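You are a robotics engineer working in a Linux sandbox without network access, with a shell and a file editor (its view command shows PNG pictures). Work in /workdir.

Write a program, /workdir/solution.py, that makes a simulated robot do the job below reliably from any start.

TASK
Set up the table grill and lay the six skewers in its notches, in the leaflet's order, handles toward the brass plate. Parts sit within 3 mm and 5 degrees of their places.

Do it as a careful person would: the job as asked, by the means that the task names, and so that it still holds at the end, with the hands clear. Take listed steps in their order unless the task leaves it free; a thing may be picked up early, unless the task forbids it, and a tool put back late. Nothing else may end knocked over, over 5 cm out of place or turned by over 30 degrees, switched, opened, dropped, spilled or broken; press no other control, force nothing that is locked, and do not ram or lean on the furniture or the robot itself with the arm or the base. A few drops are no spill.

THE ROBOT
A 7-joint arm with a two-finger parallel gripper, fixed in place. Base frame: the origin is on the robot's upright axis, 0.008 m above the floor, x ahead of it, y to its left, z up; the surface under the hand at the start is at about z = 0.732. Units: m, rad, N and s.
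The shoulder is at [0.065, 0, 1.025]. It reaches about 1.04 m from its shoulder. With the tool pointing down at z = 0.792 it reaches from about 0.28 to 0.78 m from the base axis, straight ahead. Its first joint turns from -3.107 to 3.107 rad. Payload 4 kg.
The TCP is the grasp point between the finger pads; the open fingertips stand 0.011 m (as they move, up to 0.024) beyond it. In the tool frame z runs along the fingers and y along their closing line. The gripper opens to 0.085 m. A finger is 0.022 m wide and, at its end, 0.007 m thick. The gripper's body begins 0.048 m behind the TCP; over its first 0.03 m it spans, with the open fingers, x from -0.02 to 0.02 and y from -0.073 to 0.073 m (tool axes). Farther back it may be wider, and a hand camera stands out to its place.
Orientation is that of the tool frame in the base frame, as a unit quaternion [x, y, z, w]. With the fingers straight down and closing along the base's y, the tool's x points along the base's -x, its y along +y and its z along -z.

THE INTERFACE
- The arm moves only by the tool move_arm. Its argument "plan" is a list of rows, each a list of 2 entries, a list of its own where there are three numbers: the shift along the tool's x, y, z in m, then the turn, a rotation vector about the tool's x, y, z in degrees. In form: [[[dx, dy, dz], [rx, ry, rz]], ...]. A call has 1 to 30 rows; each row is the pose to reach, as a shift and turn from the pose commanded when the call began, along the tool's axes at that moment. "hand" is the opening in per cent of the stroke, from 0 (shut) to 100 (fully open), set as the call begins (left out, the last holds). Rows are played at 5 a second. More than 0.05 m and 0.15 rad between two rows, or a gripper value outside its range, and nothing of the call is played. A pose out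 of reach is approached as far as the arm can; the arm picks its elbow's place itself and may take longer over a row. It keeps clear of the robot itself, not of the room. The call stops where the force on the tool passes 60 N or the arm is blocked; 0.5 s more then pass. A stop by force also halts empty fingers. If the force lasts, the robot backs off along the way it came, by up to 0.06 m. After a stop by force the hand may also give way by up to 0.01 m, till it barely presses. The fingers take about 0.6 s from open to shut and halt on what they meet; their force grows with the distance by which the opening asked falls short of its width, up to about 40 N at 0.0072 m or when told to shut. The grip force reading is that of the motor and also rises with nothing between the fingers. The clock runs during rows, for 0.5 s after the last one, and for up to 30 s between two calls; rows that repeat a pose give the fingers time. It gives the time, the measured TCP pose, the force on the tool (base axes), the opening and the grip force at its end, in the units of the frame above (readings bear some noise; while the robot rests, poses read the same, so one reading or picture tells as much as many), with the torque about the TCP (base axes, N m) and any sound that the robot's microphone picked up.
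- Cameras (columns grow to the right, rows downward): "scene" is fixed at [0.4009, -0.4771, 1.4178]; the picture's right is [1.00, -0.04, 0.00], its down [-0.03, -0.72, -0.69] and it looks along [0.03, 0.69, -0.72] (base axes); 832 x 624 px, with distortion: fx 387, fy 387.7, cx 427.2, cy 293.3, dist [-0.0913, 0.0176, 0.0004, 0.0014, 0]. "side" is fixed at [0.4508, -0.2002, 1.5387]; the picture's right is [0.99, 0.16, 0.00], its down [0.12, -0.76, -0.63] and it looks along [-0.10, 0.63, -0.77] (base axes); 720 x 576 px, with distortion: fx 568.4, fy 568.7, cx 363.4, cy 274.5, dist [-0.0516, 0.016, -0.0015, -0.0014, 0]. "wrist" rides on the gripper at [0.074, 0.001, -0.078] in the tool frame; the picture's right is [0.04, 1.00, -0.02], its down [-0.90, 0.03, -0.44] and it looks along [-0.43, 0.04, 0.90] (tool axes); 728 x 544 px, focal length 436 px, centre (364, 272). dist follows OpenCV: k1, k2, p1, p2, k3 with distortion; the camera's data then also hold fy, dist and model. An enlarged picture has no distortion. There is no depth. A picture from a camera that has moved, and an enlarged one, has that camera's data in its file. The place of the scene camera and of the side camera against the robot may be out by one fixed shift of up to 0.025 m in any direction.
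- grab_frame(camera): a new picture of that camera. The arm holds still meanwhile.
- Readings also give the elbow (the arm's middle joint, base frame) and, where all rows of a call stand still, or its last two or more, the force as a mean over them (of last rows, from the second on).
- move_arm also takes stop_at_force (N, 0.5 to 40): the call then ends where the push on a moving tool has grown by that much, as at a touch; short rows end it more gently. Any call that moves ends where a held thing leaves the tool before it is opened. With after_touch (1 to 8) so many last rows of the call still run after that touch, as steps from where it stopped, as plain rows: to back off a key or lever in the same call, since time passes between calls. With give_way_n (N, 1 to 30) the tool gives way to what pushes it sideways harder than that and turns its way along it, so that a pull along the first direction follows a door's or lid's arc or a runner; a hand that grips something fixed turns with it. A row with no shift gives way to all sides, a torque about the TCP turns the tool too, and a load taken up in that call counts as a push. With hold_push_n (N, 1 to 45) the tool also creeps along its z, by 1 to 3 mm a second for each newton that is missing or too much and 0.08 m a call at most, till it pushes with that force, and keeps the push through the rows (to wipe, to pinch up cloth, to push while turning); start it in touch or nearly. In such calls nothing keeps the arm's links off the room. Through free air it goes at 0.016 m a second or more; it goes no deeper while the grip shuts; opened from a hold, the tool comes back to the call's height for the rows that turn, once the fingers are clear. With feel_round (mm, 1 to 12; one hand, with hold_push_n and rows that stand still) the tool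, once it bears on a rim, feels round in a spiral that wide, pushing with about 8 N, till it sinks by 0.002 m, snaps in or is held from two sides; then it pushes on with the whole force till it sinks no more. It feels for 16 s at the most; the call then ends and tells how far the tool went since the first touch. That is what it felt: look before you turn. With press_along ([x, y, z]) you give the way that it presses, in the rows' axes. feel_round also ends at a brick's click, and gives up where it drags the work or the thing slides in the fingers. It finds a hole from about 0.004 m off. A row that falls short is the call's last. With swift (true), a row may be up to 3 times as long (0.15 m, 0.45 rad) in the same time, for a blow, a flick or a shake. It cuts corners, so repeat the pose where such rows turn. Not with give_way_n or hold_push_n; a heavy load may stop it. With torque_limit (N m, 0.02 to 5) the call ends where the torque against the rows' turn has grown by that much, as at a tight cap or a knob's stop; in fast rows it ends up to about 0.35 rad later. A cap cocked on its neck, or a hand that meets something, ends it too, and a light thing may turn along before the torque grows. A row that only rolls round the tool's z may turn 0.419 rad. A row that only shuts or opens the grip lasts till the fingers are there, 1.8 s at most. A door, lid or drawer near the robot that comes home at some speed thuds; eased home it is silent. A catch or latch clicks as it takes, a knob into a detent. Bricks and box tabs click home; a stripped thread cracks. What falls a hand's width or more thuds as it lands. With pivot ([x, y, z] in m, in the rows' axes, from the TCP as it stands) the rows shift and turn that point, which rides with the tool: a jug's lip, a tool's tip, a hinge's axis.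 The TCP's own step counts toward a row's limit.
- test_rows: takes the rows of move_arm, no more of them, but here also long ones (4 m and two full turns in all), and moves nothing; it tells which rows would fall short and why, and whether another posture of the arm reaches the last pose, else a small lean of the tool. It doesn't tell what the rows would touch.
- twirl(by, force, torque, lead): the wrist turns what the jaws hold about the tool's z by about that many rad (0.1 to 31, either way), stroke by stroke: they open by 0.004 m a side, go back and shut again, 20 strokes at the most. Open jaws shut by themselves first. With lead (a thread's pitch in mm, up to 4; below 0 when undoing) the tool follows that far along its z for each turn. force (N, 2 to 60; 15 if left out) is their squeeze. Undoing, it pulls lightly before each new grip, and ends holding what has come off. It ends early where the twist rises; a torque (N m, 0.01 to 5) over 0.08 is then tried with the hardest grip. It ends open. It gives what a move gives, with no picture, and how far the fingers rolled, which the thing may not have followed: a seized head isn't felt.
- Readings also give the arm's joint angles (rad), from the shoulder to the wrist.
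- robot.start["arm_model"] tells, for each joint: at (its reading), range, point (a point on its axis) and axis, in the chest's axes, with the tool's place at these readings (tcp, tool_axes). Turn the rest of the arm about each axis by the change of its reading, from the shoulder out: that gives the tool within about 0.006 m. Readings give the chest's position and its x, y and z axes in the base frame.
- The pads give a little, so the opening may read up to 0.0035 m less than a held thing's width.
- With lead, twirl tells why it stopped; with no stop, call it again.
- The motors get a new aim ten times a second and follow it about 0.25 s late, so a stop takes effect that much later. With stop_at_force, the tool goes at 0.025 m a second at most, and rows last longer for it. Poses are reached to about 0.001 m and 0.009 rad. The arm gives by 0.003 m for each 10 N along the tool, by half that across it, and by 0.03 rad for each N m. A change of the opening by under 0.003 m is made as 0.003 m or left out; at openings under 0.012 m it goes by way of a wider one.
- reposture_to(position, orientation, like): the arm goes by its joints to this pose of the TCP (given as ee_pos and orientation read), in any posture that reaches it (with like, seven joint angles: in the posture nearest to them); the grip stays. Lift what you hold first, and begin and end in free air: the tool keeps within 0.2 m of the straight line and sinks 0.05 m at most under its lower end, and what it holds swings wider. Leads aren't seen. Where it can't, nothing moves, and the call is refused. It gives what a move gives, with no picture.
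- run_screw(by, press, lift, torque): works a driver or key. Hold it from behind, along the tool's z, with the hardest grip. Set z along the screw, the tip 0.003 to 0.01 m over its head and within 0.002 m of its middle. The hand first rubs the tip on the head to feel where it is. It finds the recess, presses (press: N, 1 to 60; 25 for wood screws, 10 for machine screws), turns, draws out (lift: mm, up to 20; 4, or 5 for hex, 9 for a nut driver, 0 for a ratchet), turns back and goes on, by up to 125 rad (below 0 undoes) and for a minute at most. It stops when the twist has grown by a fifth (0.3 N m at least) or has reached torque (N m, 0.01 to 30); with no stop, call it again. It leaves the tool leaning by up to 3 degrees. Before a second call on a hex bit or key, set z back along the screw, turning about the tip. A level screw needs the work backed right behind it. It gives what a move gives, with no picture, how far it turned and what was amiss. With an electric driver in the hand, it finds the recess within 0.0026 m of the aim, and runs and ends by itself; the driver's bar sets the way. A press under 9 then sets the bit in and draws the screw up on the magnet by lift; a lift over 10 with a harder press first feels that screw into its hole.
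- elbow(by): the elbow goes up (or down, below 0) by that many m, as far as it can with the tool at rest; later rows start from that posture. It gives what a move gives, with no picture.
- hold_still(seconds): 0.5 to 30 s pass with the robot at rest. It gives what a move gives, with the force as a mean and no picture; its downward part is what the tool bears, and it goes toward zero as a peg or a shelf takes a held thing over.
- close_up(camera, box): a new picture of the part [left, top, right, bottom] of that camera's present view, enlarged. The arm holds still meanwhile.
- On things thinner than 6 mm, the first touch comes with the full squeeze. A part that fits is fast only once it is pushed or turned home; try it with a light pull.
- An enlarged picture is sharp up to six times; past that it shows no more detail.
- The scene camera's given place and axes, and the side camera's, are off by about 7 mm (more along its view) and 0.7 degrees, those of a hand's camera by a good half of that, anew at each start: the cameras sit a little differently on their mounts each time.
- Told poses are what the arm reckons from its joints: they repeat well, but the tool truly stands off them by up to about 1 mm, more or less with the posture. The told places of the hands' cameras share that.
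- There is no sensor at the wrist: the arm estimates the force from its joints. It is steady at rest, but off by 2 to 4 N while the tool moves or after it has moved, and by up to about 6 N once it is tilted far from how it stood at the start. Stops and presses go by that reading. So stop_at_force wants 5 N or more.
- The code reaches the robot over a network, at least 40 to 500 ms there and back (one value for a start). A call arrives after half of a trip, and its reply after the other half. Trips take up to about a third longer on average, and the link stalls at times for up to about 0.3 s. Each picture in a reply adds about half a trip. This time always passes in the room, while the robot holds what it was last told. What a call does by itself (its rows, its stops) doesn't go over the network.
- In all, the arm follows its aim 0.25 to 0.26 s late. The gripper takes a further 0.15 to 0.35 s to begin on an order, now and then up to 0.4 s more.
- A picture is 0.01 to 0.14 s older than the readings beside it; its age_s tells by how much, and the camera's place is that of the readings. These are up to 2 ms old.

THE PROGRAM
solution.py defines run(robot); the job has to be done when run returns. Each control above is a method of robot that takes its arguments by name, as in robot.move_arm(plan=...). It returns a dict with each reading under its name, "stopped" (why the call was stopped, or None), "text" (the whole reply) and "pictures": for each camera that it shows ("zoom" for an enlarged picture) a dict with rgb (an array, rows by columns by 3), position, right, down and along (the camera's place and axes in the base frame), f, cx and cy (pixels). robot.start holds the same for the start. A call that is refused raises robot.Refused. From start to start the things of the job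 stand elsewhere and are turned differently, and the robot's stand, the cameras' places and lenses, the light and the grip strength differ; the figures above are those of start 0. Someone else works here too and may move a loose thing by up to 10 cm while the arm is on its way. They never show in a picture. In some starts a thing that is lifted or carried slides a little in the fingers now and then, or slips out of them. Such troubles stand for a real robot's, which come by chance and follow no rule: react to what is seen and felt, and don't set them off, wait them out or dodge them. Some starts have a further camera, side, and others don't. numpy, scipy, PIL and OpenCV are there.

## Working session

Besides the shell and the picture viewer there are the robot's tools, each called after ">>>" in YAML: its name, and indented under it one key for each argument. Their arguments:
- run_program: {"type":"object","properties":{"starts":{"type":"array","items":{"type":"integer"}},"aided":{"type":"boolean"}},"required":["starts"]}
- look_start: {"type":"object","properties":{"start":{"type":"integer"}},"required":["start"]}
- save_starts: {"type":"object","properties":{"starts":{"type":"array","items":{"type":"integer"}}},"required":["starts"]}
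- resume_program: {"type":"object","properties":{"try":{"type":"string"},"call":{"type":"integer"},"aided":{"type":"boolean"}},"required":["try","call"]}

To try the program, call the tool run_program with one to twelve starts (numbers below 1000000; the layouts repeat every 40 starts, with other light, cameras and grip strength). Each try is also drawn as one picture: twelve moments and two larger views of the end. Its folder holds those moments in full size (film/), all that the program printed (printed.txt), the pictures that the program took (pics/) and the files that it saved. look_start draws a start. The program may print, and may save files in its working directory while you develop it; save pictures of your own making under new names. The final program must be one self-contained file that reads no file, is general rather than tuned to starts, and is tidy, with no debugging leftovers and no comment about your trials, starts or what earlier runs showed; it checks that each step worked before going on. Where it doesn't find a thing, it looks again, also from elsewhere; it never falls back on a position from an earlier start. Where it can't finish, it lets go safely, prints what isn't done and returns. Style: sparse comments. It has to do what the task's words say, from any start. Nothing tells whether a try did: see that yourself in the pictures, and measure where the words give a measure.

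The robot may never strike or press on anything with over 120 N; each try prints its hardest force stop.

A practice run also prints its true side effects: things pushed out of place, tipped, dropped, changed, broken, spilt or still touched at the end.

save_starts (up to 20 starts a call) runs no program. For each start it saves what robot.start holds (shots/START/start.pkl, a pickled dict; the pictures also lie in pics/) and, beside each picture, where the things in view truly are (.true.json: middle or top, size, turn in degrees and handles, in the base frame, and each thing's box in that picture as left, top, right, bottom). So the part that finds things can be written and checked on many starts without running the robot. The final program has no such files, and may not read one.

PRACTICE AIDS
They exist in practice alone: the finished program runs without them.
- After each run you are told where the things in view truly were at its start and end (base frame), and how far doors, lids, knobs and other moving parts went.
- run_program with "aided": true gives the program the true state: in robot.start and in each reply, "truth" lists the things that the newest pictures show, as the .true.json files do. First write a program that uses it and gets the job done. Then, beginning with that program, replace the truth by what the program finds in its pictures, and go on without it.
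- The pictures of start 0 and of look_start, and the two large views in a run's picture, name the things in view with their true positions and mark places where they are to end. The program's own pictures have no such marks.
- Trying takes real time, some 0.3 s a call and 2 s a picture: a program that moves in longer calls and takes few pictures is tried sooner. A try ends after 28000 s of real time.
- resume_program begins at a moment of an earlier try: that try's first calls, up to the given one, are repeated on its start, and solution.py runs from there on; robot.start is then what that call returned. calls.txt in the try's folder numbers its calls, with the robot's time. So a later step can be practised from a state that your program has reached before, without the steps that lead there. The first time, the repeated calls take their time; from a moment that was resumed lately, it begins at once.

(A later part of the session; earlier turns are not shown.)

```bash
cd /workdir && cat src/40_arm* src/60_grasp*
```

```text
# ---------------------------------------------------------------- the arm

DOWN = np.diag([1.0, -1.0, -1.0, 1.0])
FOLDED = 0.255


def split(pose):
    """A tool's orientation as a yaw, and a lean about a level axis that turns with the yaw."""
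    upright = pose @ DOWN
    _, _, z, w = Rotation.from_matrix(upright[:3, :3]).as_quat()
    yaw = 2 * np.arctan2(z, w)
    return yaw, turn_of(frame(turn=-UP * yaw) @ upright)


def joint_screws(start, joints):
    """The motion that each of joints 2 to 6 gives the hand in this posture, in the base frame."""
    model, link, screws = start["arm_model"], frame(start["chest position"]), []
    for angle, at, point, axis in zip(joints, model["at"], model["point"], model["axis"]):
        direction = link[:3, :3] @ axis
        screws.append([*np.cross(apply(link, point), direction), *direction])
        link = link @ frame(turn=np.multiply(axis, angle - at), pivot=point)
    return np.array(screws[1:6])


class Arm:
    def __init__(self, robot):
        self.robot, self.correction, self.held_width = robot, UNCORRECTED, None
        start, model = robot.start, robot.start["arm_model"]
        joints = np.array(model["point"])
        self.shoulder = np.array(start["chest position"]) + [*joints[0, :2], joints[1, 2]]
        self.upper_arm, self.forearm = np.linalg.norm(joints[3] - joints[1]), np.linalg.norm(joints[5] - joints[3])
        self.hand_length, self.most_bend = np.linalg.norm(model["tcp"] - joints[5]), model["range"][5][1] - 3 * DEG
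        self.note(start)
        self.command = self.told
        self.mount = inverse(self.pose) @ camera_pose(start["pictures"]["wrist"])

    def note(self, reply):
        self.told = frame(reply["ee_pos"], Rotation.from_quat(reply["orientation"]).as_rotvec())
        self.opening, self.squeeze, self.joints = reply["width"], reply["gripper_force"], reply["joint angles"]
        self.screws = joint_screws(self.robot.start, self.joints)

    @property
    def pose(self):
        return joint_bias(self.screws, self.correction) @ self.told

    @property
    def aim(self):
        return joint_bias(self.screws, self.correction) @ self.command

    def rest(self):
        self.note(self.robot.hold_still(seconds=0.5))

    def look(self, detail=()):
        """A view, with an enlargement round these points. Pictures are older than readings, so the arm rests first."""
        self.rest()
        state = self.told, self.screws, self.opening, self.correction
        view = View(self.robot.grab_frame(camera="wrist")["pictures"]["wrist"], *state)
        if len(detail):
            pixels = view.project(detail).clip(0, view.rgb.shape[1::-1]).astype(int)
            with contextlib.suppress(self.robot.Refused):
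                reply = self.robot.close_up(camera="wrist", box=np.r_[pixels.min(0), pixels.max(0)].tolist())
                view.enlarged = View(reply["pictures"]["zoom"], *state)
        return view

    def polar(self, point):
        x, y = (point - self.shoulder)[:2]
        return np.hypot(x, y), np.arctan2(y, x)

    def wrist(self, pose):
        return pose[:3, 3] - self.hand_length * pose[:3, 2]

    def spare_reach(self, pose):
        """About how much farther out the arm could hold this pose, for its length and its wrist's bend."""
        line = self.wrist(pose) - self.shoulder
        span = np.linalg.norm(line)
        cosine = (span ** 2 + self.forearm ** 2 - self.upper_arm ** 2) / (2 * span * self.forearm)
        slope = np.arcsin(line[2] / span) - np.arccos(np.clip(cosine, -1, 1))
        bend = np.arccos(np.clip((np.cos(slope) * unit(line * [1, 1, 0]) + np.sin(slope) * UP) @ pose[:3, 2], -1, 1))
        return min(self.upper_arm + self.forearm - 4 * MM - span, 0.1 * (self.most_bend - bend))

    def twist(self, pose):
        """About what the last joint reads at this pose: nought with the camera on the far side."""
        return wrap(split(pose)[0] - self.polar(self.wrist(pose))[1])

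    def facing(self, point, twist, lean):
        """A tool orientation for working at a point, with the fingers leaning away from the robot."""
        azimuth = self.polar(point)[1]
        return frame(turn=heading(azimuth - np.pi / 2) * lean) @ frame(turn=UP * (azimuth + twist)) @ DOWN

    def with_camera_at(self, eye, orientation, spare=0.012):
        return self.within_reach(frame(eye - (orientation @ self.mount)[:3, 3]) @ orientation, spare)

    def within_reach(self, pose, spare=0.0):
        """The pose, shifted toward the robot or away from it as far as need be."""
        inward = -heading(self.polar(self.wrist(pose))[1])
        for _ in range(30):
            too_far = spare - self.spare_reach(pose)
            too_near = spare + FOLDED - np.linalg.norm(self.wrist(pose) - self.shoulder)
            if max(too_far, too_near) < 0.05 * MM:
                break
            pose = frame(inward * (-too_near if too_near > 0 else 0.7 * too_far)) @ pose
        return pose

    def play(self, poses, **options):
        """Run through these poses; tells why the arm stopped short, if it did."""
        commands = self.command @ inverse(self.aim) @ poses
        for first in range(0, len(poses), 30):
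            chunk = commands[first:first + 30]
            plan = [[step[:3, 3].tolist(), (turn_of(step) / DEG).tolist()] for step in inverse(self.command) @ chunk]
            try:
                reply = self.robot.move_arm(plan=plan, **options)
            except self.robot.Refused as refusal:
                raise Trouble(f"a move was refused ({refusal})") from refusal
            self.note(reply)
            shift, turn = apart(self.told, chunk[-1])
            fell_short = "out of reach" in reply["text"] or shift > 8 * MM or turn > 3 * DEG
            stopped = reply["stopped"] or ("out of reach" if fell_short else None)
            self.command = self.told if stopped else chunk[-1]
            if self.held_width and not self.feels(self.held_width):
                self.held_width = None
                raise Trouble("it slipped out of the fingers")
            if stopped:
                return stopped
        return None

    def steady_squeeze(self):
        readings = []
        for _ in range(4):
            self.rest()
            readings.append(self.squeeze)
        return np.mean(readings[1:])

    def feels(self, width):
        """Whether the fingers press on something of about this width."""
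        for _ in range(8):
            if self.opening > width / 3 and self.squeeze > 0.45:
                return True
            self.rest()
        return False

    @staticmethod
    def line(start, end, stride=0.035, swing=0.12):
        shift, turn = apart(start, end)
        count = max(1, int(np.ceil(max(shift / stride, turn / swing))))
        step = inverse(start) @ end
        return [start @ frame(step[:3, 3] * i / count, turn_of(step) * i / count) for i in range(1, count + 1)]

    def move(self, target, stride=0.035, **options):
        return self.play(self.line(self.aim, target, stride), **options)

    def route(self, target, height, radius):
        """Go up to a height, draw in to a radius, swing round the base, and come down on the target."""
        def state(pose, twist):
            distance, azimuth = self.polar(pose[:3, 3])
            yaw, lean = split(pose)
            return np.array([distance, azimuth, pose[2, 3], twist + wrap(yaw - azimuth - twist), *lean])

        def pose_at(s):
            place = [*(self.shoulder + s[0] * heading(s[1]))[:2], s[2]]
            return self.within_reach(frame(place, UP * (s[1] + s[3])) @ frame(turn=s[4:]) @ DOWN)

        start = state(self.aim, self.joints[6] + wrap(self.twist(self.aim) - self.joints[6]))
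        end = state(target, self.twist(target))
        if abs(end[3] - start[3]) > 340 * DEG and abs(self.twist(target)) > 172 * DEG:
            end[3] = start[3] + wrap(end[3] - start[3])
        corners = [start, start.copy(), start.copy(), end.copy(), end.copy(), end]
        for corner in corners[1:5]:
            corner[2] = max(corner[2], height)
        if abs(end[3] - start[3]) > 30 * DEG or abs(end[1] - start[1]) > 10 * DEG:
            for corner in corners[2:4]:
                corner[0] = min(corner[0], radius + 0.7 * (corner[2] - height))
        poses = [self.aim]
        for a, b in zip(corners, corners[1:]):
            count = int(np.ceil(np.linalg.norm((b - a) / [0.035, 0.06, 0.035, 0.115, 0.1, 0.1, 0.1]) - 1e-6))
            for i in range(1, count + 1):
                poses += self.line(poses[-1], pose_at(a + (b - a) * i / count), 0.048, 0.145)
        return poses[1:] + self.line(poses[-1], target)

    def settle(self, target, points, tolerance):
        """Correct the aim until these points, fixed to the tool, stand where the target puts them."""
        for _ in range(3):
            if np.linalg.norm((apply(self.pose, points) - apply(target, points))[:, :2], axis=1).max() < tolerance:
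                break
            error = inverse(self.pose) @ target
            self.move(self.aim @ frame(0.7 * error[:3, 3], 0.7 * turn_of(error)))

    def grip(self, opening):
        self.play([self.aim], hand=float(np.clip(100 * opening / STROKE, 0, 100)))

    def release(self, opening):
        self.held_width = None
        for _ in range(3):
            self.grip(opening)
            if self.opening > opening - 2.5 * MM:
                return
        raise Trouble("the fingers did not open")

    def unfold(self):
        """Take an elbow-up posture that leaves the last joint half a turn each way."""
        here = np.clip(self.polar(self.pose[:3, 3])[1], -80 * DEG, 80 * DEG)
        for share, (radius, rise) in itertools.product((1, 0.7, 0.4), ((0.48, 0.15), (0.55, 0.2))):
            azimuth = share * here
            place = self.shoulder + radius * heading(azimuth) + rise * UP
            target = frame(place) @ self.facing(place, 0, 20 * DEG)
            try:
                reply = self.robot.reposture_to(position=place.tolist(), like=[azimuth, 0.2, 0, 1.3, 0, 1.2, 0],
                                                orientation=Rotation.from_matrix(target[:3, :3]).as_quat().tolist())
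            except self.robot.Refused:
                continue
            self.note(reply)
            self.command = self.told if reply["stopped"] else target
            return
        raise Trouble("the arm found no way into its working posture")



# ---------------------------------------------------------------- choosing a grasp

# The fingers close along a part's y and reach down to a floor. In its own mm and degrees, best choices first.
Grip = namedtuple("Grip", "width middle floors spots plays leans rolls tilts")
LEANS = range(-24, 25, 6)
GRIPS = {BASKET: Grip(14, 36, (30,), (0,), (22,), LEANS, (0,), [(0, 0, 0)]),
         RAIL: Grip(14, 10, (4, 12), either_way(40), (20, 8), LEANS, either_way(8, 16),
                    [(angle, 0, 0) for angle in either_way(1.5, 3, 4, 5, 6)]),
         FALLEN_RAIL: Grip(26, 2, (-3, 0), either_way(40), (20, 8), LEANS, (0,),
                           [(angle, 0, 0) for angle in either_way(5)]),
         SKEWER: Grip(2 * FOOD_R, 0, (-7.5, -4), (-14, -20, -8, -26, -2), (8, 4.5), range(-42, 43, 6),
                      either_way(7, 14), [(0, angle, 0) for angle in either_way(3, 6)])}
CORNER_GRIP = Grip(29, 13, (-6.5,), (0,), (9,), (0,), (50, -50), [(angle, 0, 0) for angle in either_way(4, 8, 12)[1:]])
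HANDLE_GRIP = Grip(2 * HANDLE_R, 0, (-6, -3), (-92, -110), (12, 7), range(-36, 37, 6), either_way(7, 14), [])

# The tool's pose in the part's frame: as the fingers close, and once the part has lined up with their pads.
Grasp = namedtuple("Grasp", "cost hold settled pivot width opening grip")
IMPOSSIBLE, CRAMPED = 100, 30


@functools.lru_cache(None)
def hand_points(opening):
    """Points on the fingers, the gripper's body and the camera, in tool axes."""
    points = [a + (b - a) * share for hull in finger_hulls(opening)
              for a, b in itertools.combinations(hull, 2) for share in np.linspace(0, 1, 5)]
    points += [radius * heading(a * DEG) + z * UP for a in range(0, 360, 45)
               for radius, z in ((0.042, -0.09), (0.05, -0.16), (0.055, -0.24), (0.06, -0.32))]
    points += itertools.product((-0.075, 0.1), (-0.045, 0, 0.045), (-0.07, -0.13))
    return np.unique(np.round(points, 4), axis=0)


def grasps(thing, grip, variant):
    """All ways to apply a grip. Each variant prefers another floor and spot."""
    size = MM * thing.scale
    width = grip.width * size
    best_floor = np.take(grip.floors, variant, mode="wrap")
    best_spot = np.take(grip.spots[:3], variant // 2, mode="wrap")
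    for yaw, floor, spot, lean, roll in itertools.product((0, 180), grip.floors, grip.spots, grip.leans, grip.rolls):
        pivot = np.array([spot, 0, grip.middle]) * size
        hold = frame(pivot, (0, lean * DEG, 0)) @ frame(turn=UP * yaw * DEG) @ DOWN
        rolled = frame(turn=(roll * DEG, 0, 0), pivot=pivot)
        corners = apply(rolled @ hold, [(x, y, fingertip(width)) for x in (-0.011, 0.011)
                                        for y in (-width / 2 - 2 * MM, width / 2 + 2 * MM)])
        hold = drawn_back(hold, (corners[:, 2].min() - floor * size) / (rolled @ hold)[2, 2])
        cost = (lean / 30) ** 2 + (abs(roll) - abs(grip.rolls[0])) / 4 + abs(spot - best_spot) / 8
        cost += 3 * (floor != best_floor) + 5 * (spot not in grip.spots[:3])
        for narrowed, play in enumerate(grip.plays):
            yield Grasp(cost + narrowed, rolled @ hold, rolled @ hold if grip is CORNER_GRIP else hold,
                        pivot, width, width + play * MM, grip)


def strain(arm, tool):
    """What a tool pose costs for want of reach and of play in the wrist, and for its slant."""
    spare = min(arm.spare_reach(tool), np.linalg.norm(arm.wrist(tool) - arm.shoulder) - FOLDED)
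    if spare < 0:
        return IMPOSSIBLE
    return (np.interp(spare, (0, 0.004, 0.02), (5, 1.5, 0)) + 8 * (1 + tool[2, 2])
            + np.interp(abs(arm.twist(tool)) / DEG, (0, 160, 172, 180), (0, 0.3, 3, 8)))


def crowding(tool, opening, obstacles):
    """What a tool pose costs for want of room."""
    points = apply(tool, hand_points(opening))
    room = min(thing.distance(points).min() for thing in obstacles)
    return np.interp(room, (-0.006, -0.002, 0, 0.002, 0.006), (IMPOSSIBLE, CRAMPED, 10, 4, 0))


def choose_tilt(arm, grasp, goal, entry, obstacles):
    """The cost of setting a part down at a goal, and the tool's pose for it: tilted a little where reach is short."""
    best = IMPOSSIBLE, None
    for tilt in grasp.grip.tilts:
        tool = goal @ frame(turn=np.multiply(tilt, DEG), pivot=grasp.pivot) @ grasp.settled
        cost = np.linalg.norm(tilt) * (0.4 if grasp.grip is CORNER_GRIP else 3)
        if cost < best[0]:
            cost += strain(arm, raised(tool, entry + 4 * MM))
        if cost < best[0]:
            cost += crowding(tool, grasp.opening, obstacles)
        if cost < best[0]:
            best = cost, tool
    return best


def choose_grasp(scene, thing, grip, goals=(), entry=0.0, variant=0):
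    """The best grasp, if any, for taking a part and setting it down at one of some goals, and that goal."""
    arm, obstacles = scene.arm, scene.obstacles(but=thing)
    ground = np.clip(np.vstack(thing.boxes())[:, 2].min() + MM, scene.table, scene.table + PLATE_RIM * MM * scene.scale)
    options = [(grasp.cost + max(strain(arm, drawn_back(thing.pose @ grasp.hold, back)) for back in (0, 0.01)), grasp)
               for grasp in grasps(thing, grip, variant)]
    least, best = IMPOSSIBLE, (None, None)
    for cost, grasp in sorted(options, key=lambda option: option[0]):
        tool = thing.pose @ grasp.hold
        if cost >= least or apply(tool, hand_points(grasp.opening))[:, 2].min() < ground - MM:
            continue
        cost += crowding(tool, grasp.opening, obstacles)
        for goal in goals or [None]:
            total = cost + (choose_tilt(arm, grasp, goal, entry, obstacles)[0] if goals and cost < least else 0)
            if total < least:
                least, best = total, (grasp._replace(cost=total), goal)
    dbg('grasp', *(['cost %.1f yaw %d' % (least, round(split(best[0].hold)[0] / DEG)), (np.arcsin(best[0].hold[:2, 2]) / DEG).round(), (best[0].hold[:3, 3] * 1e3).round(), round(best[0].opening * 1e3)] if best[0] else []))
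    return best
```

```bash
cd /workdir && cat src/50_scene*
```

```text
# ---------------------------------------------------------------- what stands where

USUAL_TABLE = 0.735
CLEAR = 0.135
SIZES = (0.89, 0.93, 0.97, 1.01, 1.05)
SURE = {"grill": 0.55, "basket": 0.75, "rail": 0.72, "skewer": 0.55}
SWEEP = ((0.5, 0), (0.68, 24), (0.5, 28), (0.5, 54), (0.3, 38), (0.3, 0),
         (0.3, -38), (0.5, -54), (0.5, -28), (0.68, -24))
IN_NOTCH = RIM + NOTCH_FLOOR + ROD_R
RESTING_HEIGHTS = {BASKET: (0,), RAIL: (0,), FALLEN_RAIL: (7,), SKEWER: (PLATE_FLOOR + FOOD_R, IN_NOTCH, FOOD_R)}
SKEWER_DETAIL = list(itertools.product((-138, 88), (-20, 20), [0]))
GRILL_DETAIL = list(itertools.product((-145, 145), (-135, 85), [IN_NOTCH]))


def fit_plane(points):
    """The leaning plane that holds most of the points; x is level, z points up and out."""
    trios = points[np.random.default_rng(0).integers(len(points), size=(3, 3000))]
    normals = unit(np.cross(trios[1] - trios[0], trios[2] - trios[0]))
    near = np.abs(normals @ points.T - (normals * trios[0]).sum(1)[:, None]) < 2 * MM
    points = points[near[np.argmax(near.sum(1) * (np.abs(np.abs(normals[:, 2]) - 0.5) < 0.4))]]
    normal = np.linalg.svd(points - points.mean(0))[2][2]
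    normal *= np.sign(normal[2])
    level, plane = unit(np.cross(UP, normal)), frame(points.mean(0))
    plane[:3, :3] = np.c_[level, np.cross(normal, level), normal]
    return plane


def coincide(a, b):
    return a.shape.name == b.shape.name and min(a.distance(b.place), b.distance(a.place)) < 3 * MM


def look_alike(views, a, b):
    """Whether two parts would make much the same picture in one of these views."""
    sights = [a.place + np.outer(np.linspace(-0.5, 0.5, 80), a.place - view.pose[:3, 3]) for view in views]
    in_line = b.distance(np.vstack(sights)).min() < 3 * MM and abs(a.pose[:3, 0] @ b.pose[:3, 0]) > 0.85
    return coincide(a, b) or (a.kind == b.kind and in_line)


def distinct(things, same=coincide):
    """Of things that are one and the same, keep the best seen."""
    kept = []
    for thing in sorted(things, key=lambda t: -t.support * t.seen):
        if not any(same(thing, other) for other in kept):
            kept.append(thing)
    return kept


def freedom(shape, shift, turn):
    """Leeway in every way that shows in a shape's outline."""
    return shift, shift, shift, turn if shape is BASKET else 0, turn, turn, 0


class Scene:
    """The grill's frame has the brass plate on its -y side. A loose part without support is only a guess."""

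    def __init__(self, arm):
        self.arm, self.table, self.loose, self.placed, self.slack = arm, USUAL_TABLE, [], {}, 0.0
        self.grill = self.leaflet = self.palette = self.scale = None

    def obstacles(self, but=None):
        parts = [thing for thing in self.loose if thing.support and thing is not but]
        return [self.grill, self.leaflet, *self.placed.values(), *parts]

    def go(self, target, above=0.03, load=np.zeros((0, 3))):
        """Travel over the things on the table and round the leaflet, with a load of points in tool axes."""
        arm, points = self.arm, np.vstack([hand_points(STROKE), load])
        widest = arm.polar(self.grill.place)[0] + (0.02 if self.leaflet else -0.08) if self.grill else 0.5
        for _ in range(3):
            for radius in np.linspace(max(widest, 0.36), max(widest - 0.16, 0.36), 5):
                route = arm.route(target, self.table + CLEAR + above, radius)
                room = [self.leaflet.distance(apply(pose, points)).min() if self.leaflet else 1 for pose in route]
                if min(room) >= min(0.035, room[0], room[-1]):
                    break
            stopped = arm.play(route)
            if not stopped or apart(arm.pose, target)[0] < 5 * MM and apart(arm.pose, target)[1] < 3 * DEG:
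                return
            if "out of reach" not in stopped and "left the tool" not in stopped:
                break
            widest -= 0.05
        raise Trouble("the arm was stopped on its way")

    def look(self, tool, detail=()):
        self.go(tool)
        if self.arm.opening < 0.9 * STROKE:
            self.arm.grip(STROKE)
        return self.arm.look(detail)

    def look_from(self, eye, orientation):
        return self.look(self.arm.with_camera_at(eye, orientation))

    def look_twice(self, point, yaw, height, detail=()):
        """Two views down on a point, from either side of a line with this yaw."""
        arm = self.arm
        radius, azimuth = arm.polar(point)
        lean = np.interp(radius, (0.32, 0.46), (0, 22 * DEG))
        orientation = frame(turn=UP * wrap(4 * (yaw - azimuth)) / 4) @ arm.facing(point, 0, lean)
        sight = (orientation @ arm.mount)[:3, 2]
        middle = arm.with_camera_at(point + height * sight / sight[2], orientation)
        tools = [frame(side * 0.06 * heading(yaw + np.pi / 2)) @ middle for side in (1, -1)]
        shift = max(((arm.within_reach(tool, 0.012) - tool)[:3, 3] for tool in tools), key=np.linalg.norm)
        return [self.look(frame(shift) @ tool, detail) for tool in sorted(tools, key=lambda t: apart(t, arm.pose)[0])]

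    def overview(self, azimuth, radius):
        eye = np.array([*(self.arm.shoulder + radius * heading(azimuth))[:2], self.table + 0.52])
        return self.look_from(eye, self.arm.facing(eye, 0, 26 * DEG))

    def find_grill(self, shift):
        here, views, found = self.arm.polar(self.arm.pose[:3, 3])[1], [], []
        for azimuth in sorted(np.arange(-40, 111, 30) * DEG, key=lambda a: abs(a - here) + 0.6 * abs(a - 0.6)):
            view = self.overview(azimuth + 5 * shift, 0.5 - shift)
            views.append(view)
            self.palette = Palette(views, self.table)
            guesses = search(view, self.palette, GRILL, frame([*view.pose[:2, 3], self.table]), SIZES, 3)
            found += [fit([view], guess, (20, 20, 0, 0, 0, 10, 3)) for guess in guesses]
            self.grill = best_seen(thing for thing in found if thing.seen > 0.4)
            dbg('grill', [(round(g.support, 2), round(f.support, 2), round(f.seen, 2)) for g, f in zip(guesses, found[-3:])])
            if self.grill and self.grill.support > 0.78 and self.grill.seen > 0.6:
                break
        if not self.grill or self.grill.support < SURE["grill"]:
            raise Trouble("the grill was not found")

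    def survey(self):
        """Find and measure the grill, looking again from elsewhere if need be; gives the leaflet's order."""
        for shift in ((0, 0, 0), (0.02, 0.02, 0.04), (-0.03, -0.03, 0.02)):
            try:
                self.find_grill(shift[2])
                return self.measure(np.array(shift))
            except Trouble as trouble:
                print(f"Looking again: {trouble}.")
        raise Trouble("the grill and its leaflet could not be made out")

    def measure(self, shift):
        """Look at the grill from all round, to calibrate the camera and to read the leaflet."""
        arm, centre = self.arm, self.grill.place + shift
        radius, azimuth = arm.polar(centre)
        out, left = heading(azimuth), heading(azimuth + np.pi / 2)
        if self.grill.pose[:3, 1] @ out < 0:
            self.grill.pose = self.grill.pose @ HALF_TURN
        front = -self.grill.pose[:3, 1]
        askew = wrap(yaw_of(self.grill.pose) + np.pi / 2 - azimuth)
        side = -1 if askew > 0 else 1
        wide = [self.overview(azimuth + turn * DEG, radius - 0.04) for turn in (30, 0, -30)]
        stations = [(-90, 0, -0.1 * side * left + 0.33 * UP), (0, 12, 0.05 * out + 0.30 * UP),
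                    (90, 0, 0.1 * side * left + 0.33 * UP), (130, 15, -0.1 * out + 0.16 * side * left + 0.36 * UP),
                    (165, 12, -0.04 * out - 0.08 * left + 0.37 * UP), (165, 22, -0.14 * out + 0.04 * left + 0.31 * UP),
                    (min(165, 180 - abs(askew) / DEG), 5, 0.22 * front + 0.28 * UP)]
        near = [self.look_from(centre + offset, arm.facing(centre + offset, side * twist * DEG, lean * DEG))
                for twist, lean, offset in stations]
        arm.correction, points = calibrate(wide + near)
        self.palette = Palette(wide, self.table)
        guesses = [guess for rise in (-0.012, 0, 0.012, 0.024)
                   for guess in search(near[1], self.palette, GRILL, raised(self.grill.pose, rise), SIZES, 1, 0.22,
                                       yaws=np.arange(-4, 5, 2) * DEG)]
        fits = [fit(wide + near[:3], guess, (20, 20, 20, 0, 0, 10, 5), 6 * MM) for guess in guesses]
        self.grill = fit(near, max(fits, key=lambda t: t.support), (5, 5, 5, 0, 0, 2, 2), 2 * MM)
        self.table, self.scale = self.grill.place[2], self.grill.scale
        dbg('calib', len(points), (arm.correction * 1e3).round(1), [round(f.support, 2) for f in fits], chk(self.grill))
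        if self.grill.support < SURE["grill"]:
            raise Trouble("the grill could not be measured")
        if not self.brass_in_front(near[-1]):
            self.grill.pose = self.grill.pose @ HALF_TURN
        self.loose = distinct(t for view in wide for shape in (BASKET, RAIL, SKEWER) for t in self.spot(view, shape))
        dbg('loose', *[chk(t) for t in self.loose], sep='\n      ')
        return self.read_leaflet(near[3:], points)

    def brass_in_front(self, view):
        spots = self.grill.point([(x, -57, z) for x in range(-30, 31, 3) for z in range(30, 66, 3)])
        colour = sample(cv2.blur(view.tones, (3, 3)), view.project(spots)) - self.palette.white
        dbg('brass', np.mean(colour[:, 2] > 0.3), view.shows(spots).mean(), np.percentile(colour[:, 2], [10, 50, 75, 90]).round(2))
        return np.mean(colour[:, 2] > 0.3) > 0.15

    def read_leaflet(self, views, points):
        gap = self.grill.distance(points)
        points = points[(points[:, 2] > self.table + 0.015) & (gap > 0.02) & (gap < 0.45)]
        if len(points) < 12:
            raise Trouble("the leaflet was not found")
        plane = fit_plane(points)
        guesses = [guess for view in views for guess in search(view, self.palette, LEAFLET, plane,
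                                                               np.arange(0.34, 0.48, 0.008), 1, 0.35, 1.2 * MM, [0])]
        self.leaflet = max((fit(views, guess, (9, 9, 1, 0, 0, 2, 3), 2 * MM) for guess in guesses),
                           key=lambda t: t.support * t.seen)
        foods = [self.leaflet.point(FOOD_SPOTS[:, [1, 0, 2]] * [1, 1, 0] + [x, 0, 0]) for x in NOTCHES]
        votes = [[kind for view in views if (kind := self.palette.food(view, spots, PRINTED_HUES, 0.4))]
                 for spots in foods]
        dbg('leaflet', [round(g.support, 2) for g in guesses], self.leaflet.support, self.leaflet.scale, [''.join(k[0] for k in r) for r in votes])
        if not all(votes) or self.leaflet.support < 0.6:
            raise Trouble("the leaflet could not be read")
        return [max(kinds, key=kinds.count) for kinds in votes]

    def level(self, point, millimetres, yaw=0.0):
        return frame([*point[:2], self.table + millimetres * MM * self.scale], UP * yaw)

    def kind_of(self, views, thing):
        if thing.shape is not SKEWER:
            return thing.kind
        spots = thing.point(FOOD_SPOTS)
        kinds = {self.palette.food(view, spots, HUES, 0.58) for view in views if view.shows(spots).mean() > 0.3}
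        return kinds.pop() if len(kinds) == 1 else None

    def is_there(self, views, thing, slack=0.0):
        return (thing.support > SURE[thing.shape.name] - slack and thing.seen > 0.7
                and thing.kind and thing.kind == self.kind_of(views, thing))

    def candidates(self, view, shape, height, radius):
        guesses = search(view, self.palette, shape, self.level(view.pose[:3, 3], height), [self.scale],
                         10 if shape is SKEWER else 5, radius)
        for guess in guesses:
            guess.kind = self.kind_of([view], guess)
        return guesses

    def spot(self, view, shape, radius=0.6):
        """The parts of this shape that a view shows lying on the table or on a plate."""
        fits = [fit([view], guess, FLAT) for guess in self.candidates(view, shape, RESTING_HEIGHTS[shape][0], radius)
                if guess.kind and (guess.support > 0.4 or shape is not SKEWER)]
        return distinct(thing for thing in fits if self.is_loose([view], thing))

    def refine(self, views, guess):
        """Fit a part as resting level at a known height or, where that fits clearly worse, freely in space."""
        free = fit_lengthwise(views, guess, freedom(guess.shape, 5, 3))
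        rests = [self.level(free.place, height, yaw_of(free.pose)) for height in RESTING_HEIGHTS[free.shape]]
        options = [fit(views, free.at(pose), FLAT) for pose in rests if apart(pose, free.pose)[0] < 0.02] + [free]
        if free.shape is SKEWER:
            free.pose = free.pose @ frame(turn=(-np.arctan2(*free.pose[2, 1:3]), 0, 0))
        return next(option for option in options if option.support > max(t.support for t in options) - 0.06)

    def is_loose(self, views, thing):
        """Whether these views show a part that is clear of the table and the grill's walls, and not a placed one."""
        return (self.is_there(views, thing, self.slack) and self.grill.distance(thing.place) > -3 * MM
                and np.vstack(thing.boxes())[:, 2].min() > self.table - 6 * MM
                and not any(look_alike(views, thing, other) for other in self.placed.values()))

    def seek(self, views, kind, hints=()):
        """The loose parts of this kind that both views show, however they lie."""
        found, eye = list(hints), views[0].pose[:3, 3]
        for shape in {"basket": [BASKET], "rail": [RAIL, FALLEN_RAIL]}.get(kind, [SKEWER]):
            lowest = RESTING_HEIGHTS[shape][-1]
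            for height in (lowest, lowest + 40, lowest + 80):
                for guess in [g for g in self.candidates(views[0], shape, height, 0.35) if g.kind == kind][:3]:
                    found.append(self.refine(views, guess))
                    if found[-1].support < SURE[shape.name] + 0.15:
                        rises = np.outer(np.linspace(-0.03, 0.03, 7), unit(eye - guess.place))
                        wide = hunt(views, self.palette, [guess.at(frame(rise) @ guess.pose @ turn) for rise in rises
                                                          for turn in (frame(), HALF_TURN)],
                                    np.multiply(freedom(shape, 5, 5), (2, 1, 1, 3, 4, 1, 0)))
                        found.append(self.refine(views, wide))
        found = distinct((t for t in found if self.is_loose(views, t)), functools.partial(look_alike, views))
        dbg('seek', *[chk(t) for t in found], sep='\n      ')
        glimpsed = [thing for thing in found if not all(view.shows(thing.place[None])[0] for view in views)]
        for thing in glimpsed:
            if not any(look_alike(views, thing, other) for other in self.loose):
                self.suspect(thing)
        return [thing for thing in found if thing not in glimpsed]

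    def note(self, found):
        self.loose = found + [t for t in self.loose if not any(coincide(t, other) for other in found)]

    def suspect(self, thing):
        """Note that a part may lie somewhere below this place."""
        below = self.level(thing.place, RESTING_HEIGHTS[thing.shape][0], yaw_of(thing.pose))
        if all(other.support or other.kind != thing.kind or apart(other.pose, below)[0] > 0.1 for other in self.loose):
            self.loose.append(Thing(thing.shape, below, thing.scale, kind=thing.kind))

    def examine(self, guess):
        """Look closely where a loose part should be, and note what is there; gives the part if it lies as thought."""
        self.loose.remove(guess)
        middle = guess.point((-25 if guess.shape is SKEWER else 0, 0, 0))
        short, height = (0, 0.27) if guess.support else (0.06, 0.38)
        views = self.look_twice(middle - short * heading(self.arm.polar(middle)[1]), yaw_of(guess.pose), height,
                                guess.point(SKEWER_DETAIL) if guess.shape is SKEWER and guess.support else ())
        if guess.shape is not BASKET:
            self.note(self.spot(views[0], SKEWER if guess.shape is SKEWER else RAIL, 0.3))
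        thing = self.refine(views, guess)
        dbg('examine', chk(thing))
        plain = self.is_loose(views, thing) and thing.support > SURE[thing.shape.name] + 0.12
        found = [thing] if plain else self.seek(views, guess.kind, [thing])
        self.note(found)
        if guess.support and not found:
            self.suspect(guess)
        return next((thing for thing in found if guess.support and np.linalg.norm(thing.place - guess.place) < 0.03
                     and abs(thing.pose[:3, 0] @ guess.pose[:3, 0]) > 0.9), None)

    def find(self, kind, near):
        """Yield the loose parts of this kind, the nearest to a point first; then search the whole table for more."""
        offered = []
        for sweep in (None, *SWEEP):
            if sweep:
                azimuth = self.arm.polar(self.grill.place)[1] + sweep[1] * DEG
                point = self.level(self.arm.shoulder + sweep[0] * heading(azimuth), 0)[:3, 3]
                views = self.look_twice(point, azimuth, 0.38)
                self.note(self.seek(views, kind) or self.seek(views[::-1], kind))
            for _ in range(6):
                guesses = [t for t in self.loose if t.kind == kind and not any(coincide(t, other) for other in offered)]
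                guesses.sort(key=lambda t: np.linalg.norm(t.place - near) * bool(t.support))
                if guesses and (thing := self.examine(guesses[0])):
                    offered.append(thing)
                    yield thing
        self.slack = 0.08

    def look_at_grill(self):
        """Two views down on the grill, which is followed if it has been moved."""
        for height in (0.28, 0.4, 0.28):
            views = self.look_twice(self.grill.point((0, -25, RIM)), yaw_of(self.grill.pose) + np.pi / 2, height,
                                    self.grill.point(GRILL_DETAIL))
            grill = fit(views, self.grill, (3, 3, 0, 0, 0, 1, 0))
            dbg('grill', chk(grill))
            if grill.support > 0.65:
                self.grill = grill
                return views
            guesses = search(views[0], self.palette, self.grill.shape, self.grill.pose, [self.scale], 3, 0.3,
                             yaws=np.arange(-60, 61, 3) * DEG)
            grill = best_seen([grill] + [fit(views, guess, FLAT) for guess in guesses])
            if grill.support > SURE["grill"]:
                self.grill = grill
        if grill.support < SURE["grill"]:
            raise Trouble("the grill is not to be seen")
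        return views
```

```bash
cd /workdir && cat src/65_transfer* src/70_job*
```

```text
# ---------------------------------------------------------------- moving one part

IN_HAND = {"skewer": (0.5, 0.5, 1, 0, 1, 0.7, 0), "basket": (3, 1, 2, 0.3, 3, 1, 0), "rail": (3, 1, 3, 0.3, 3, 1, 0)}
SLID_SKEWER = (1, 0.5, 2, 0, 3, 0.7, 0)
STILL_THERE = {"skewer": 0.42, "basket": 0.45, "rail": 0.6}
NUDGES = ((0, 0), (0, 0), (1.2, 0), (-1.2, 0), (0, 1.2), (0, -1.2))


class Transfer:
    """Once taken, the held part has its pose in tool axes. The goal is in the grill's frame."""

    def __init__(self, scene, thing, grasp, goal=None, entry=0.0):
        self.scene, self.arm, self.thing, self.grasp = scene, scene.arm, thing, grasp
        self.goal, self.entry, self.held = goal, entry, None

    def still_there(self):
        seen = fit([self.arm.look()], self.thing, (1, 1, 0, 0, 0, 0.5, 0), 3 * MM)
        dbg('still there', chk(seen))
        if seen.support < STILL_THERE[seen.shape.name]:
            raise Trouble("it is no longer where it was seen")

    def approach(self):
        arm, target = self.arm, self.thing.pose @ self.grasp.hold
        arm.grip(self.grasp.opening)
        self.scene.go(arm.within_reach(drawn_back(target, 0.04)))
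        self.still_there()
        if arm.move(target, 4 * MM, stop_at_force=7) and apart(arm.pose, target)[0] > 2.5 * MM:
            raise Trouble("the fingers met something")
        self.still_there()

    def pinch(self):
        """Food bears a few newtons only, so the fingers close just far enough to touch it."""
        for less in np.geomspace(0.9, 4.5, 10):
            self.arm.grip(self.grasp.width - less * MM)
            squeeze = self.arm.steady_squeeze()
            dbg('pinch', less, self.arm.opening, squeeze)
            if squeeze > 0.6:
                return
            self.arm.release(self.grasp.opening)
        raise Trouble("the fingers closed on nothing")

    def take(self):
        arm, thing, grasp = self.arm, self.thing, self.grasp
        self.approach()
        if thing.shape is SKEWER:
            self.pinch()
        else:
            arm.grip(0)
        off = (inverse(arm.pose) @ thing.pose @ grasp.hold)[:3, 3]
        dbg('width', arm.opening, arm.squeeze, (off * 1e3).round(1))
        if abs(arm.opening - grasp.width) > 5 * MM:
            raise Trouble("the fingers did not close on it")
        arm.held_width, self.held = arm.opening, thing.at(frame(off * [1, 0, 1]) @ inverse(grasp.settled))

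    def inspect(self):
        """See how the part sits in the fingers now; gives the view with the part blanked out."""
        view, pivot, name = self.arm.look(), self.grasp.pivot, self.held.shape.name
        guess = self.held.at(view.tool @ self.held.pose)
        seen = fit([view], guess, IN_HAND[name], 2.5 * MM, pivot)
        leeway, margin = (SLID_SKEWER, 0.25) if name == "skewer" else (IN_HAND[name], 0.02)
        slides = [frame(-UP * drop * MM, (0, pitch * DEG, 0), pivot)
                  for drop in range(-3, 16, 3) for pitch in either_way(6, 12, 18)]
        slid = best_seen(fit([view], guess.at(guess.pose @ slide), leeway, 2.5 * MM, pivot) for slide in slides)
        if slid.support > seen.support + margin:
            dbg('SLID', round(seen.support, 2), round(slid.support, 2))
            seen = slid
        dbg('in hand', (apply(inverse(guess.pose) @ seen.pose, pivot) * 1e3 - pivot * 1e3).round(1), (turn_of(inverse(guess.pose) @ seen.pose) / DEG).round(1), chk(seen), self.arm.squeeze)
        if seen.support > 0.4:
            self.held = seen.at(inverse(view.tool) @ seen.pose)
        for box in seen.boxes():
            view.hide(box)
        return view

    def seated(self):
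        """The tool's pose that seats the part as it is held now."""
        grasp = self.grasp._replace(settled=inverse(self.held.pose))
        tool = choose_tilt(self.arm, grasp, self.scene.grill.pose @ self.goal, self.entry, self.scene.obstacles())[1]
        if tool is None:
            raise Trouble("it cannot be set down as it is held")
        return tool

    def ends(self):
        return self.held.point([(x, 0, 0) for x in self.held.shape.solids[0, :, 0] / MM])

    def bring(self):
        """Carry the part over the grill, and check both there."""
        arm, scene = self.arm, self.scene
        arm.move(arm.within_reach(raised(arm.aim, 0.03)), 0.01)
        hover, load = raised(self.seated(), self.entry + 0.07), np.vstack(self.held.boxes())
        if self.grasp.grip is GRIPS[RAIL]:
            hover[:3, 3] += (scene.grill.place - hover[:3, 3] + 0.07 * hover[:3, 0]) * [1, 1, 0] + 0.02 * UP
        hanging = max(-(load @ tool[2, :3]).min() for tool in (arm.pose, hover))
        scene.go(arm.within_reach(hover), hanging, load)
        grill = fit([self.inspect()], scene.grill, (1, 1, 0, 0, 0, 0.4, 0), 2 * MM)
        dbg('check grill', chk(grill))
        if grill.seen > 0.1 and grill.support < 0.4:
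            raise Trouble("the grill is no longer where it was seen")
        if grill.seen > 0.35:
            scene.grill = grill

    def lower(self, nudge):
        """Lower the part into its place; tells whether it went all the way."""
        arm, entry = self.arm, self.entry
        arm.move(arm.within_reach(raised(self.seated(), entry + 0.03)), 0.025)
        arm.move(arm.within_reach(raised(self.seated(), entry + 0.008)), 0.012)
        self.inspect()
        target = frame(self.scene.grill.pose[:3, :2] @ nudge * MM) @ self.seated()
        above, due = arm.within_reach(raised(target, entry + 3 * MM)), apply(target, self.ends())
        arm.move(above, 0.006)
        arm.settle(above, self.ends(), 0.5 * MM)
        arm.move(raised(arm.aim, -entry - 3.5 * MM), 2.5 * MM, stop_at_force=8)
        dbg('down', ((apply(arm.pose, self.ends()) - due) @ self.scene.grill.pose[:3, :3] * 1e3).round(1).tolist(), 'slant %.0f' % (np.arccos(-target[2, 2]) / DEG))
        if self.grasp.grip is GRIPS[RAIL]:
            self.inspect()
        dbg('gap %.1f' % ((apply(arm.pose, self.ends()) - due)[:, 2].max() * 1e3))
        if (apply(arm.pose, self.ends()) - due)[:, 2].max() < 5 * MM:
            return True
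        arm.move(arm.within_reach(raised(arm.aim, entry + 0.008)), 0.006)
        return False

    def put_back(self):
        arm, target = self.arm, self.thing.pose @ inverse(self.held.pose)
        self.scene.go(arm.within_reach(raised(target, 0.06)), 0.08)
        arm.move(arm.within_reach(raised(target, 0.03)))
        arm.move(target, 3 * MM, stop_at_force=8)

    def let_go(self):
        self.arm.release(self.grasp.opening)
        self.arm.move(self.arm.within_reach(drawn_back(self.arm.aim, 0.035)), 0.012)

    def carry(self):
        """Whatever happens, the hand ends empty and the part's likely whereabouts are noted."""
        scene, thing = self.scene, self.thing
        try:
            self.take()
            scene.loose.remove(thing)
            self.bring()
            if not any(self.lower(nudge) for nudge in NUDGES):
                raise Trouble("it did not go into its place")
            scene.note([thing.at(scene.grill.pose @ self.goal)])
        except Trouble:
            if self.arm.held_width:
                scene.note([thing])
                self.put_back()
            elif self.held:
                scene.suspect(thing.at(self.arm.pose @ self.held.pose))
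                scene.suspect(thing)
            raise
        finally:
            self.let_go()

    def slide(self, distance):
        """Shift the part sideways where it lies; the fingers stand loosely round it and turn to take up their play."""
        shift = frame(heading(yaw_of(self.thing.pose) + np.pi / 2) * distance)
        turn = frame(turn=UP * np.sign(distance) * 12 * DEG, pivot=apply(self.thing.pose, self.grasp.pivot))
        try:
            self.approach()
            self.arm.grip(self.grasp.width + 2 * MM)
            self.arm.move(self.arm.within_reach(shift @ turn @ self.arm.aim), 3 * MM, stop_at_force=6)
            self.thing.pose = shift @ self.thing.pose
        finally:
            self.let_go()


# ---------------------------------------------------------------- the job

SEATED = {BASKET: (4, 4, 3, 2, 2, 2, 0), RAIL: (4, 4, 4, 0, 2, 2, 0), SKEWER: (4, 4, 0, 0, 0, 2, 0)}


class Slot:
    """A place on the grill, in its mm, and the height from which a part has to enter it straight."""

    def __init__(self, name, shape, kind, place, yaw, entry):
        self.name, self.shape, self.kind = name, shape, kind
        self.place, self.yaw, self.entry = np.array(place), yaw, entry
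        self.tries = self.mishaps = 0

    def due(self, grill):
        pose = grill.pose @ frame(self.place * MM * grill.scale, UP * self.yaw * DEG)
        return Thing(self.shape, pose, grill.scale, kind=self.kind)


class Job:
    MOST_TRIES = 14

    def __init__(self, robot):
        self.arm = Arm(robot)
        self.scene = Scene(self.arm)
        self.slots, self.far_side = [], 1

    def prepare(self):
        self.arm.unfold()
        order, grill = self.scene.survey(), self.scene.grill
        self.far_side = np.sign(grill.pose[:3, 1] @ heading(self.arm.polar(grill.place)[1]))
        self.slots = [Slot(f"basket {i + 1}", BASKET, "basket", (x, 0, FLOOR), 90, RIM - FLOOR)
                      for i, x in enumerate((-BAY_X, BAY_X))]
        self.slots += [Slot(f"rail {i + 1}", RAIL, "rail", (0, self.far_side * y, RIM), 0, PIN_TOP - RIM)
                       for i, y in enumerate((PIN_Y, -PIN_Y))]
        self.slots += [Slot(f"skewer {i + 1} ({kind})", SKEWER, kind, (NOTCHES[i], 0, IN_NOTCH), 90,
                            RAIL_TOP - NOTCH_FLOOR) for i, kind in enumerate(order)]

    def make_room(self, thing):
        """Slide a skewer by its handle away from what lies against its food; tells whether that can be done."""
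        scene, obstacles = self.scene, self.scene.obstacles(but=thing)

        def room(shift):
            points = thing.point([(x, shift, 0) for x in range(-120, 80, 10)])
            return min(other.distance(points).min() for other in obstacles)

        shifts = [side * far for side in (1, -1) for far in (10, 15, 20, 25, 30)
                  if min(room(side * near) for near in range(5, far + 1, 5)) > room(0)]
        grasp = choose_grasp(scene, thing, HANDLE_GRIP)[0]
        if not shifts or not grasp or thing.place[2] > scene.table + 0.025:
            return False
        Transfer(scene, thing, grasp).slide(max(shifts, key=room) * MM)
        return True

    def stage(self, thing, slot):
        """The grip and place for a part's next move: a fallen rail is laid on the baskets' tabs and stood up there."""
        if thing.shape is not FALLEN_RAIL:
            return GRIPS[thing.shape], slot
        lying = Slot("tabs", FALLEN_RAIL, "rail", (0, 0, FLOOR + TAB_TOP + 7), 90 + 90 * self.far_side, 5)
        shift, turn = apart(thing.pose, lying.due(self.scene.grill).pose)
        if shift > 10 * MM or turn > 10 * DEG:
            return GRIPS[FALLEN_RAIL], lying
        thing.shape, thing.pose = RAIL, thing.pose @ frame((0, -13 * MM * thing.scale, 0), (-np.pi / 2, 0, 0))
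        return CORNER_GRIP, Slot("tabs", RAIL, "rail", (0, 0, FLOOR + TAB_TOP), 0, 5)

    def fill(self, slot):
        """Make one move toward filling a slot."""
        scene = self.scene
        for thing in scene.find(slot.kind, slot.due(scene.grill).place):
            dbg('==', slot.name, 'FALLEN' * (thing.shape is FALLEN_RAIL), chk(thing))
            grip, place = self.stage(thing, slot)
            due, entry = place.due(scene.grill).pose, place.entry * MM * scene.scale
            goals = [due @ frame(turn=UP * turn * DEG) for turn in range(0, 360, thing.shape.turns)]
            grasp, goal = choose_grasp(scene, thing, grip, goals, entry, max(slot.mishaps - 2, 0))
            cramped = not grasp or grasp.cost > CRAMPED and slot.tries < 4
            if thing.shape is SKEWER and cramped and self.make_room(thing):
                return
            if grasp:
                Transfer(scene, thing, grasp, inverse(scene.grill.pose) @ goal, entry).carry()
                return
        slot.tries += self.MOST_TRIES // 2
        raise Trouble("no such part was found that the hand can take")

    def expect_rails(self):
        """Give the grill's shape the rails that have been set on it."""
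        scene = self.scene
        scene.grill.shape = grill_shape([
            slot.place[1] for slot in self.slots if slot.shape is RAIL
            and (slot in scene.placed or any(coincide(thing, slot.due(scene.grill)) for thing in scene.loose))])

    def review(self, shape):
        """Look which of the slots for this shape hold their parts true."""
        scene = self.scene
        self.expect_rails()
        views = scene.look_at_grill()
        scene.placed = {slot: slot.due(scene.grill) for slot in scene.placed}
        for slot in (slot for slot in self.slots if slot.shape is shape and slot.tries):
            due = slot.due(scene.grill)
            part = fit_lengthwise(views, due, SEATED[shape])
            error, there = inverse(due.pose) @ part.pose, scene.is_there(views, part, 0.1)
            limit = 2.7 if slot in scene.placed or slot.tries > 2 else 2.0
            dbg('review', slot.name, (error[:3, 3] * 1e3).round(1), (turn_of(error) / DEG).round(1), chk(part))
            if (there and np.hypot(*error[:2, 3]) < limit * MM and abs(error[2, 3]) < 4 * MM
                    and np.linalg.norm(turn_of(error)) < (1.5 if shape is RAIL else 3.5) * DEG):
                scene.placed[slot] = due
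                scene.loose = [thing for thing in scene.loose if not coincide(thing, due)]
            elif scene.placed.pop(slot, None) or there:
                dbg('NOT IN PLACE', slot.name)
                scene.note([part if there else due])

    def open_slots(self):
        return [slot for slot in self.slots if slot not in self.scene.placed]

    def work(self):
        for shape in (BASKET, RAIL, SKEWER):
            while todo := [s for s in self.open_slots() if s.shape is shape and s.tries < self.MOST_TRIES]:
                slot = todo[0]
                slot.tries += 1
                try:
                    self.fill(slot)
                except Trouble as trouble:
                    print(f"{slot.name}: {trouble}.")
                    slot.mishaps += 1
                    dbg('TROUBLE', trouble)
                self.review(shape)
            if any(slot.shape is shape for slot in self.open_slots()):
                raise Trouble(f"not every {shape.name} could be placed")


def run(robot):
    job = Job(robot)
    try:
        job.prepare()
        job.work()
        print("The grill is set up and the six skewers lie in its notches.")
    except Trouble as trouble:
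        undone = ", ".join(slot.name for slot in job.open_slots()) if job.slots else "the whole job"
        print(f"Stopped: {trouble}. Not done: {undone or 'the last check'}.")
    with contextlib.suppress(Trouble):
        job.arm.move(job.arm.within_reach(raised(job.arm.aim, 0.06)))
```

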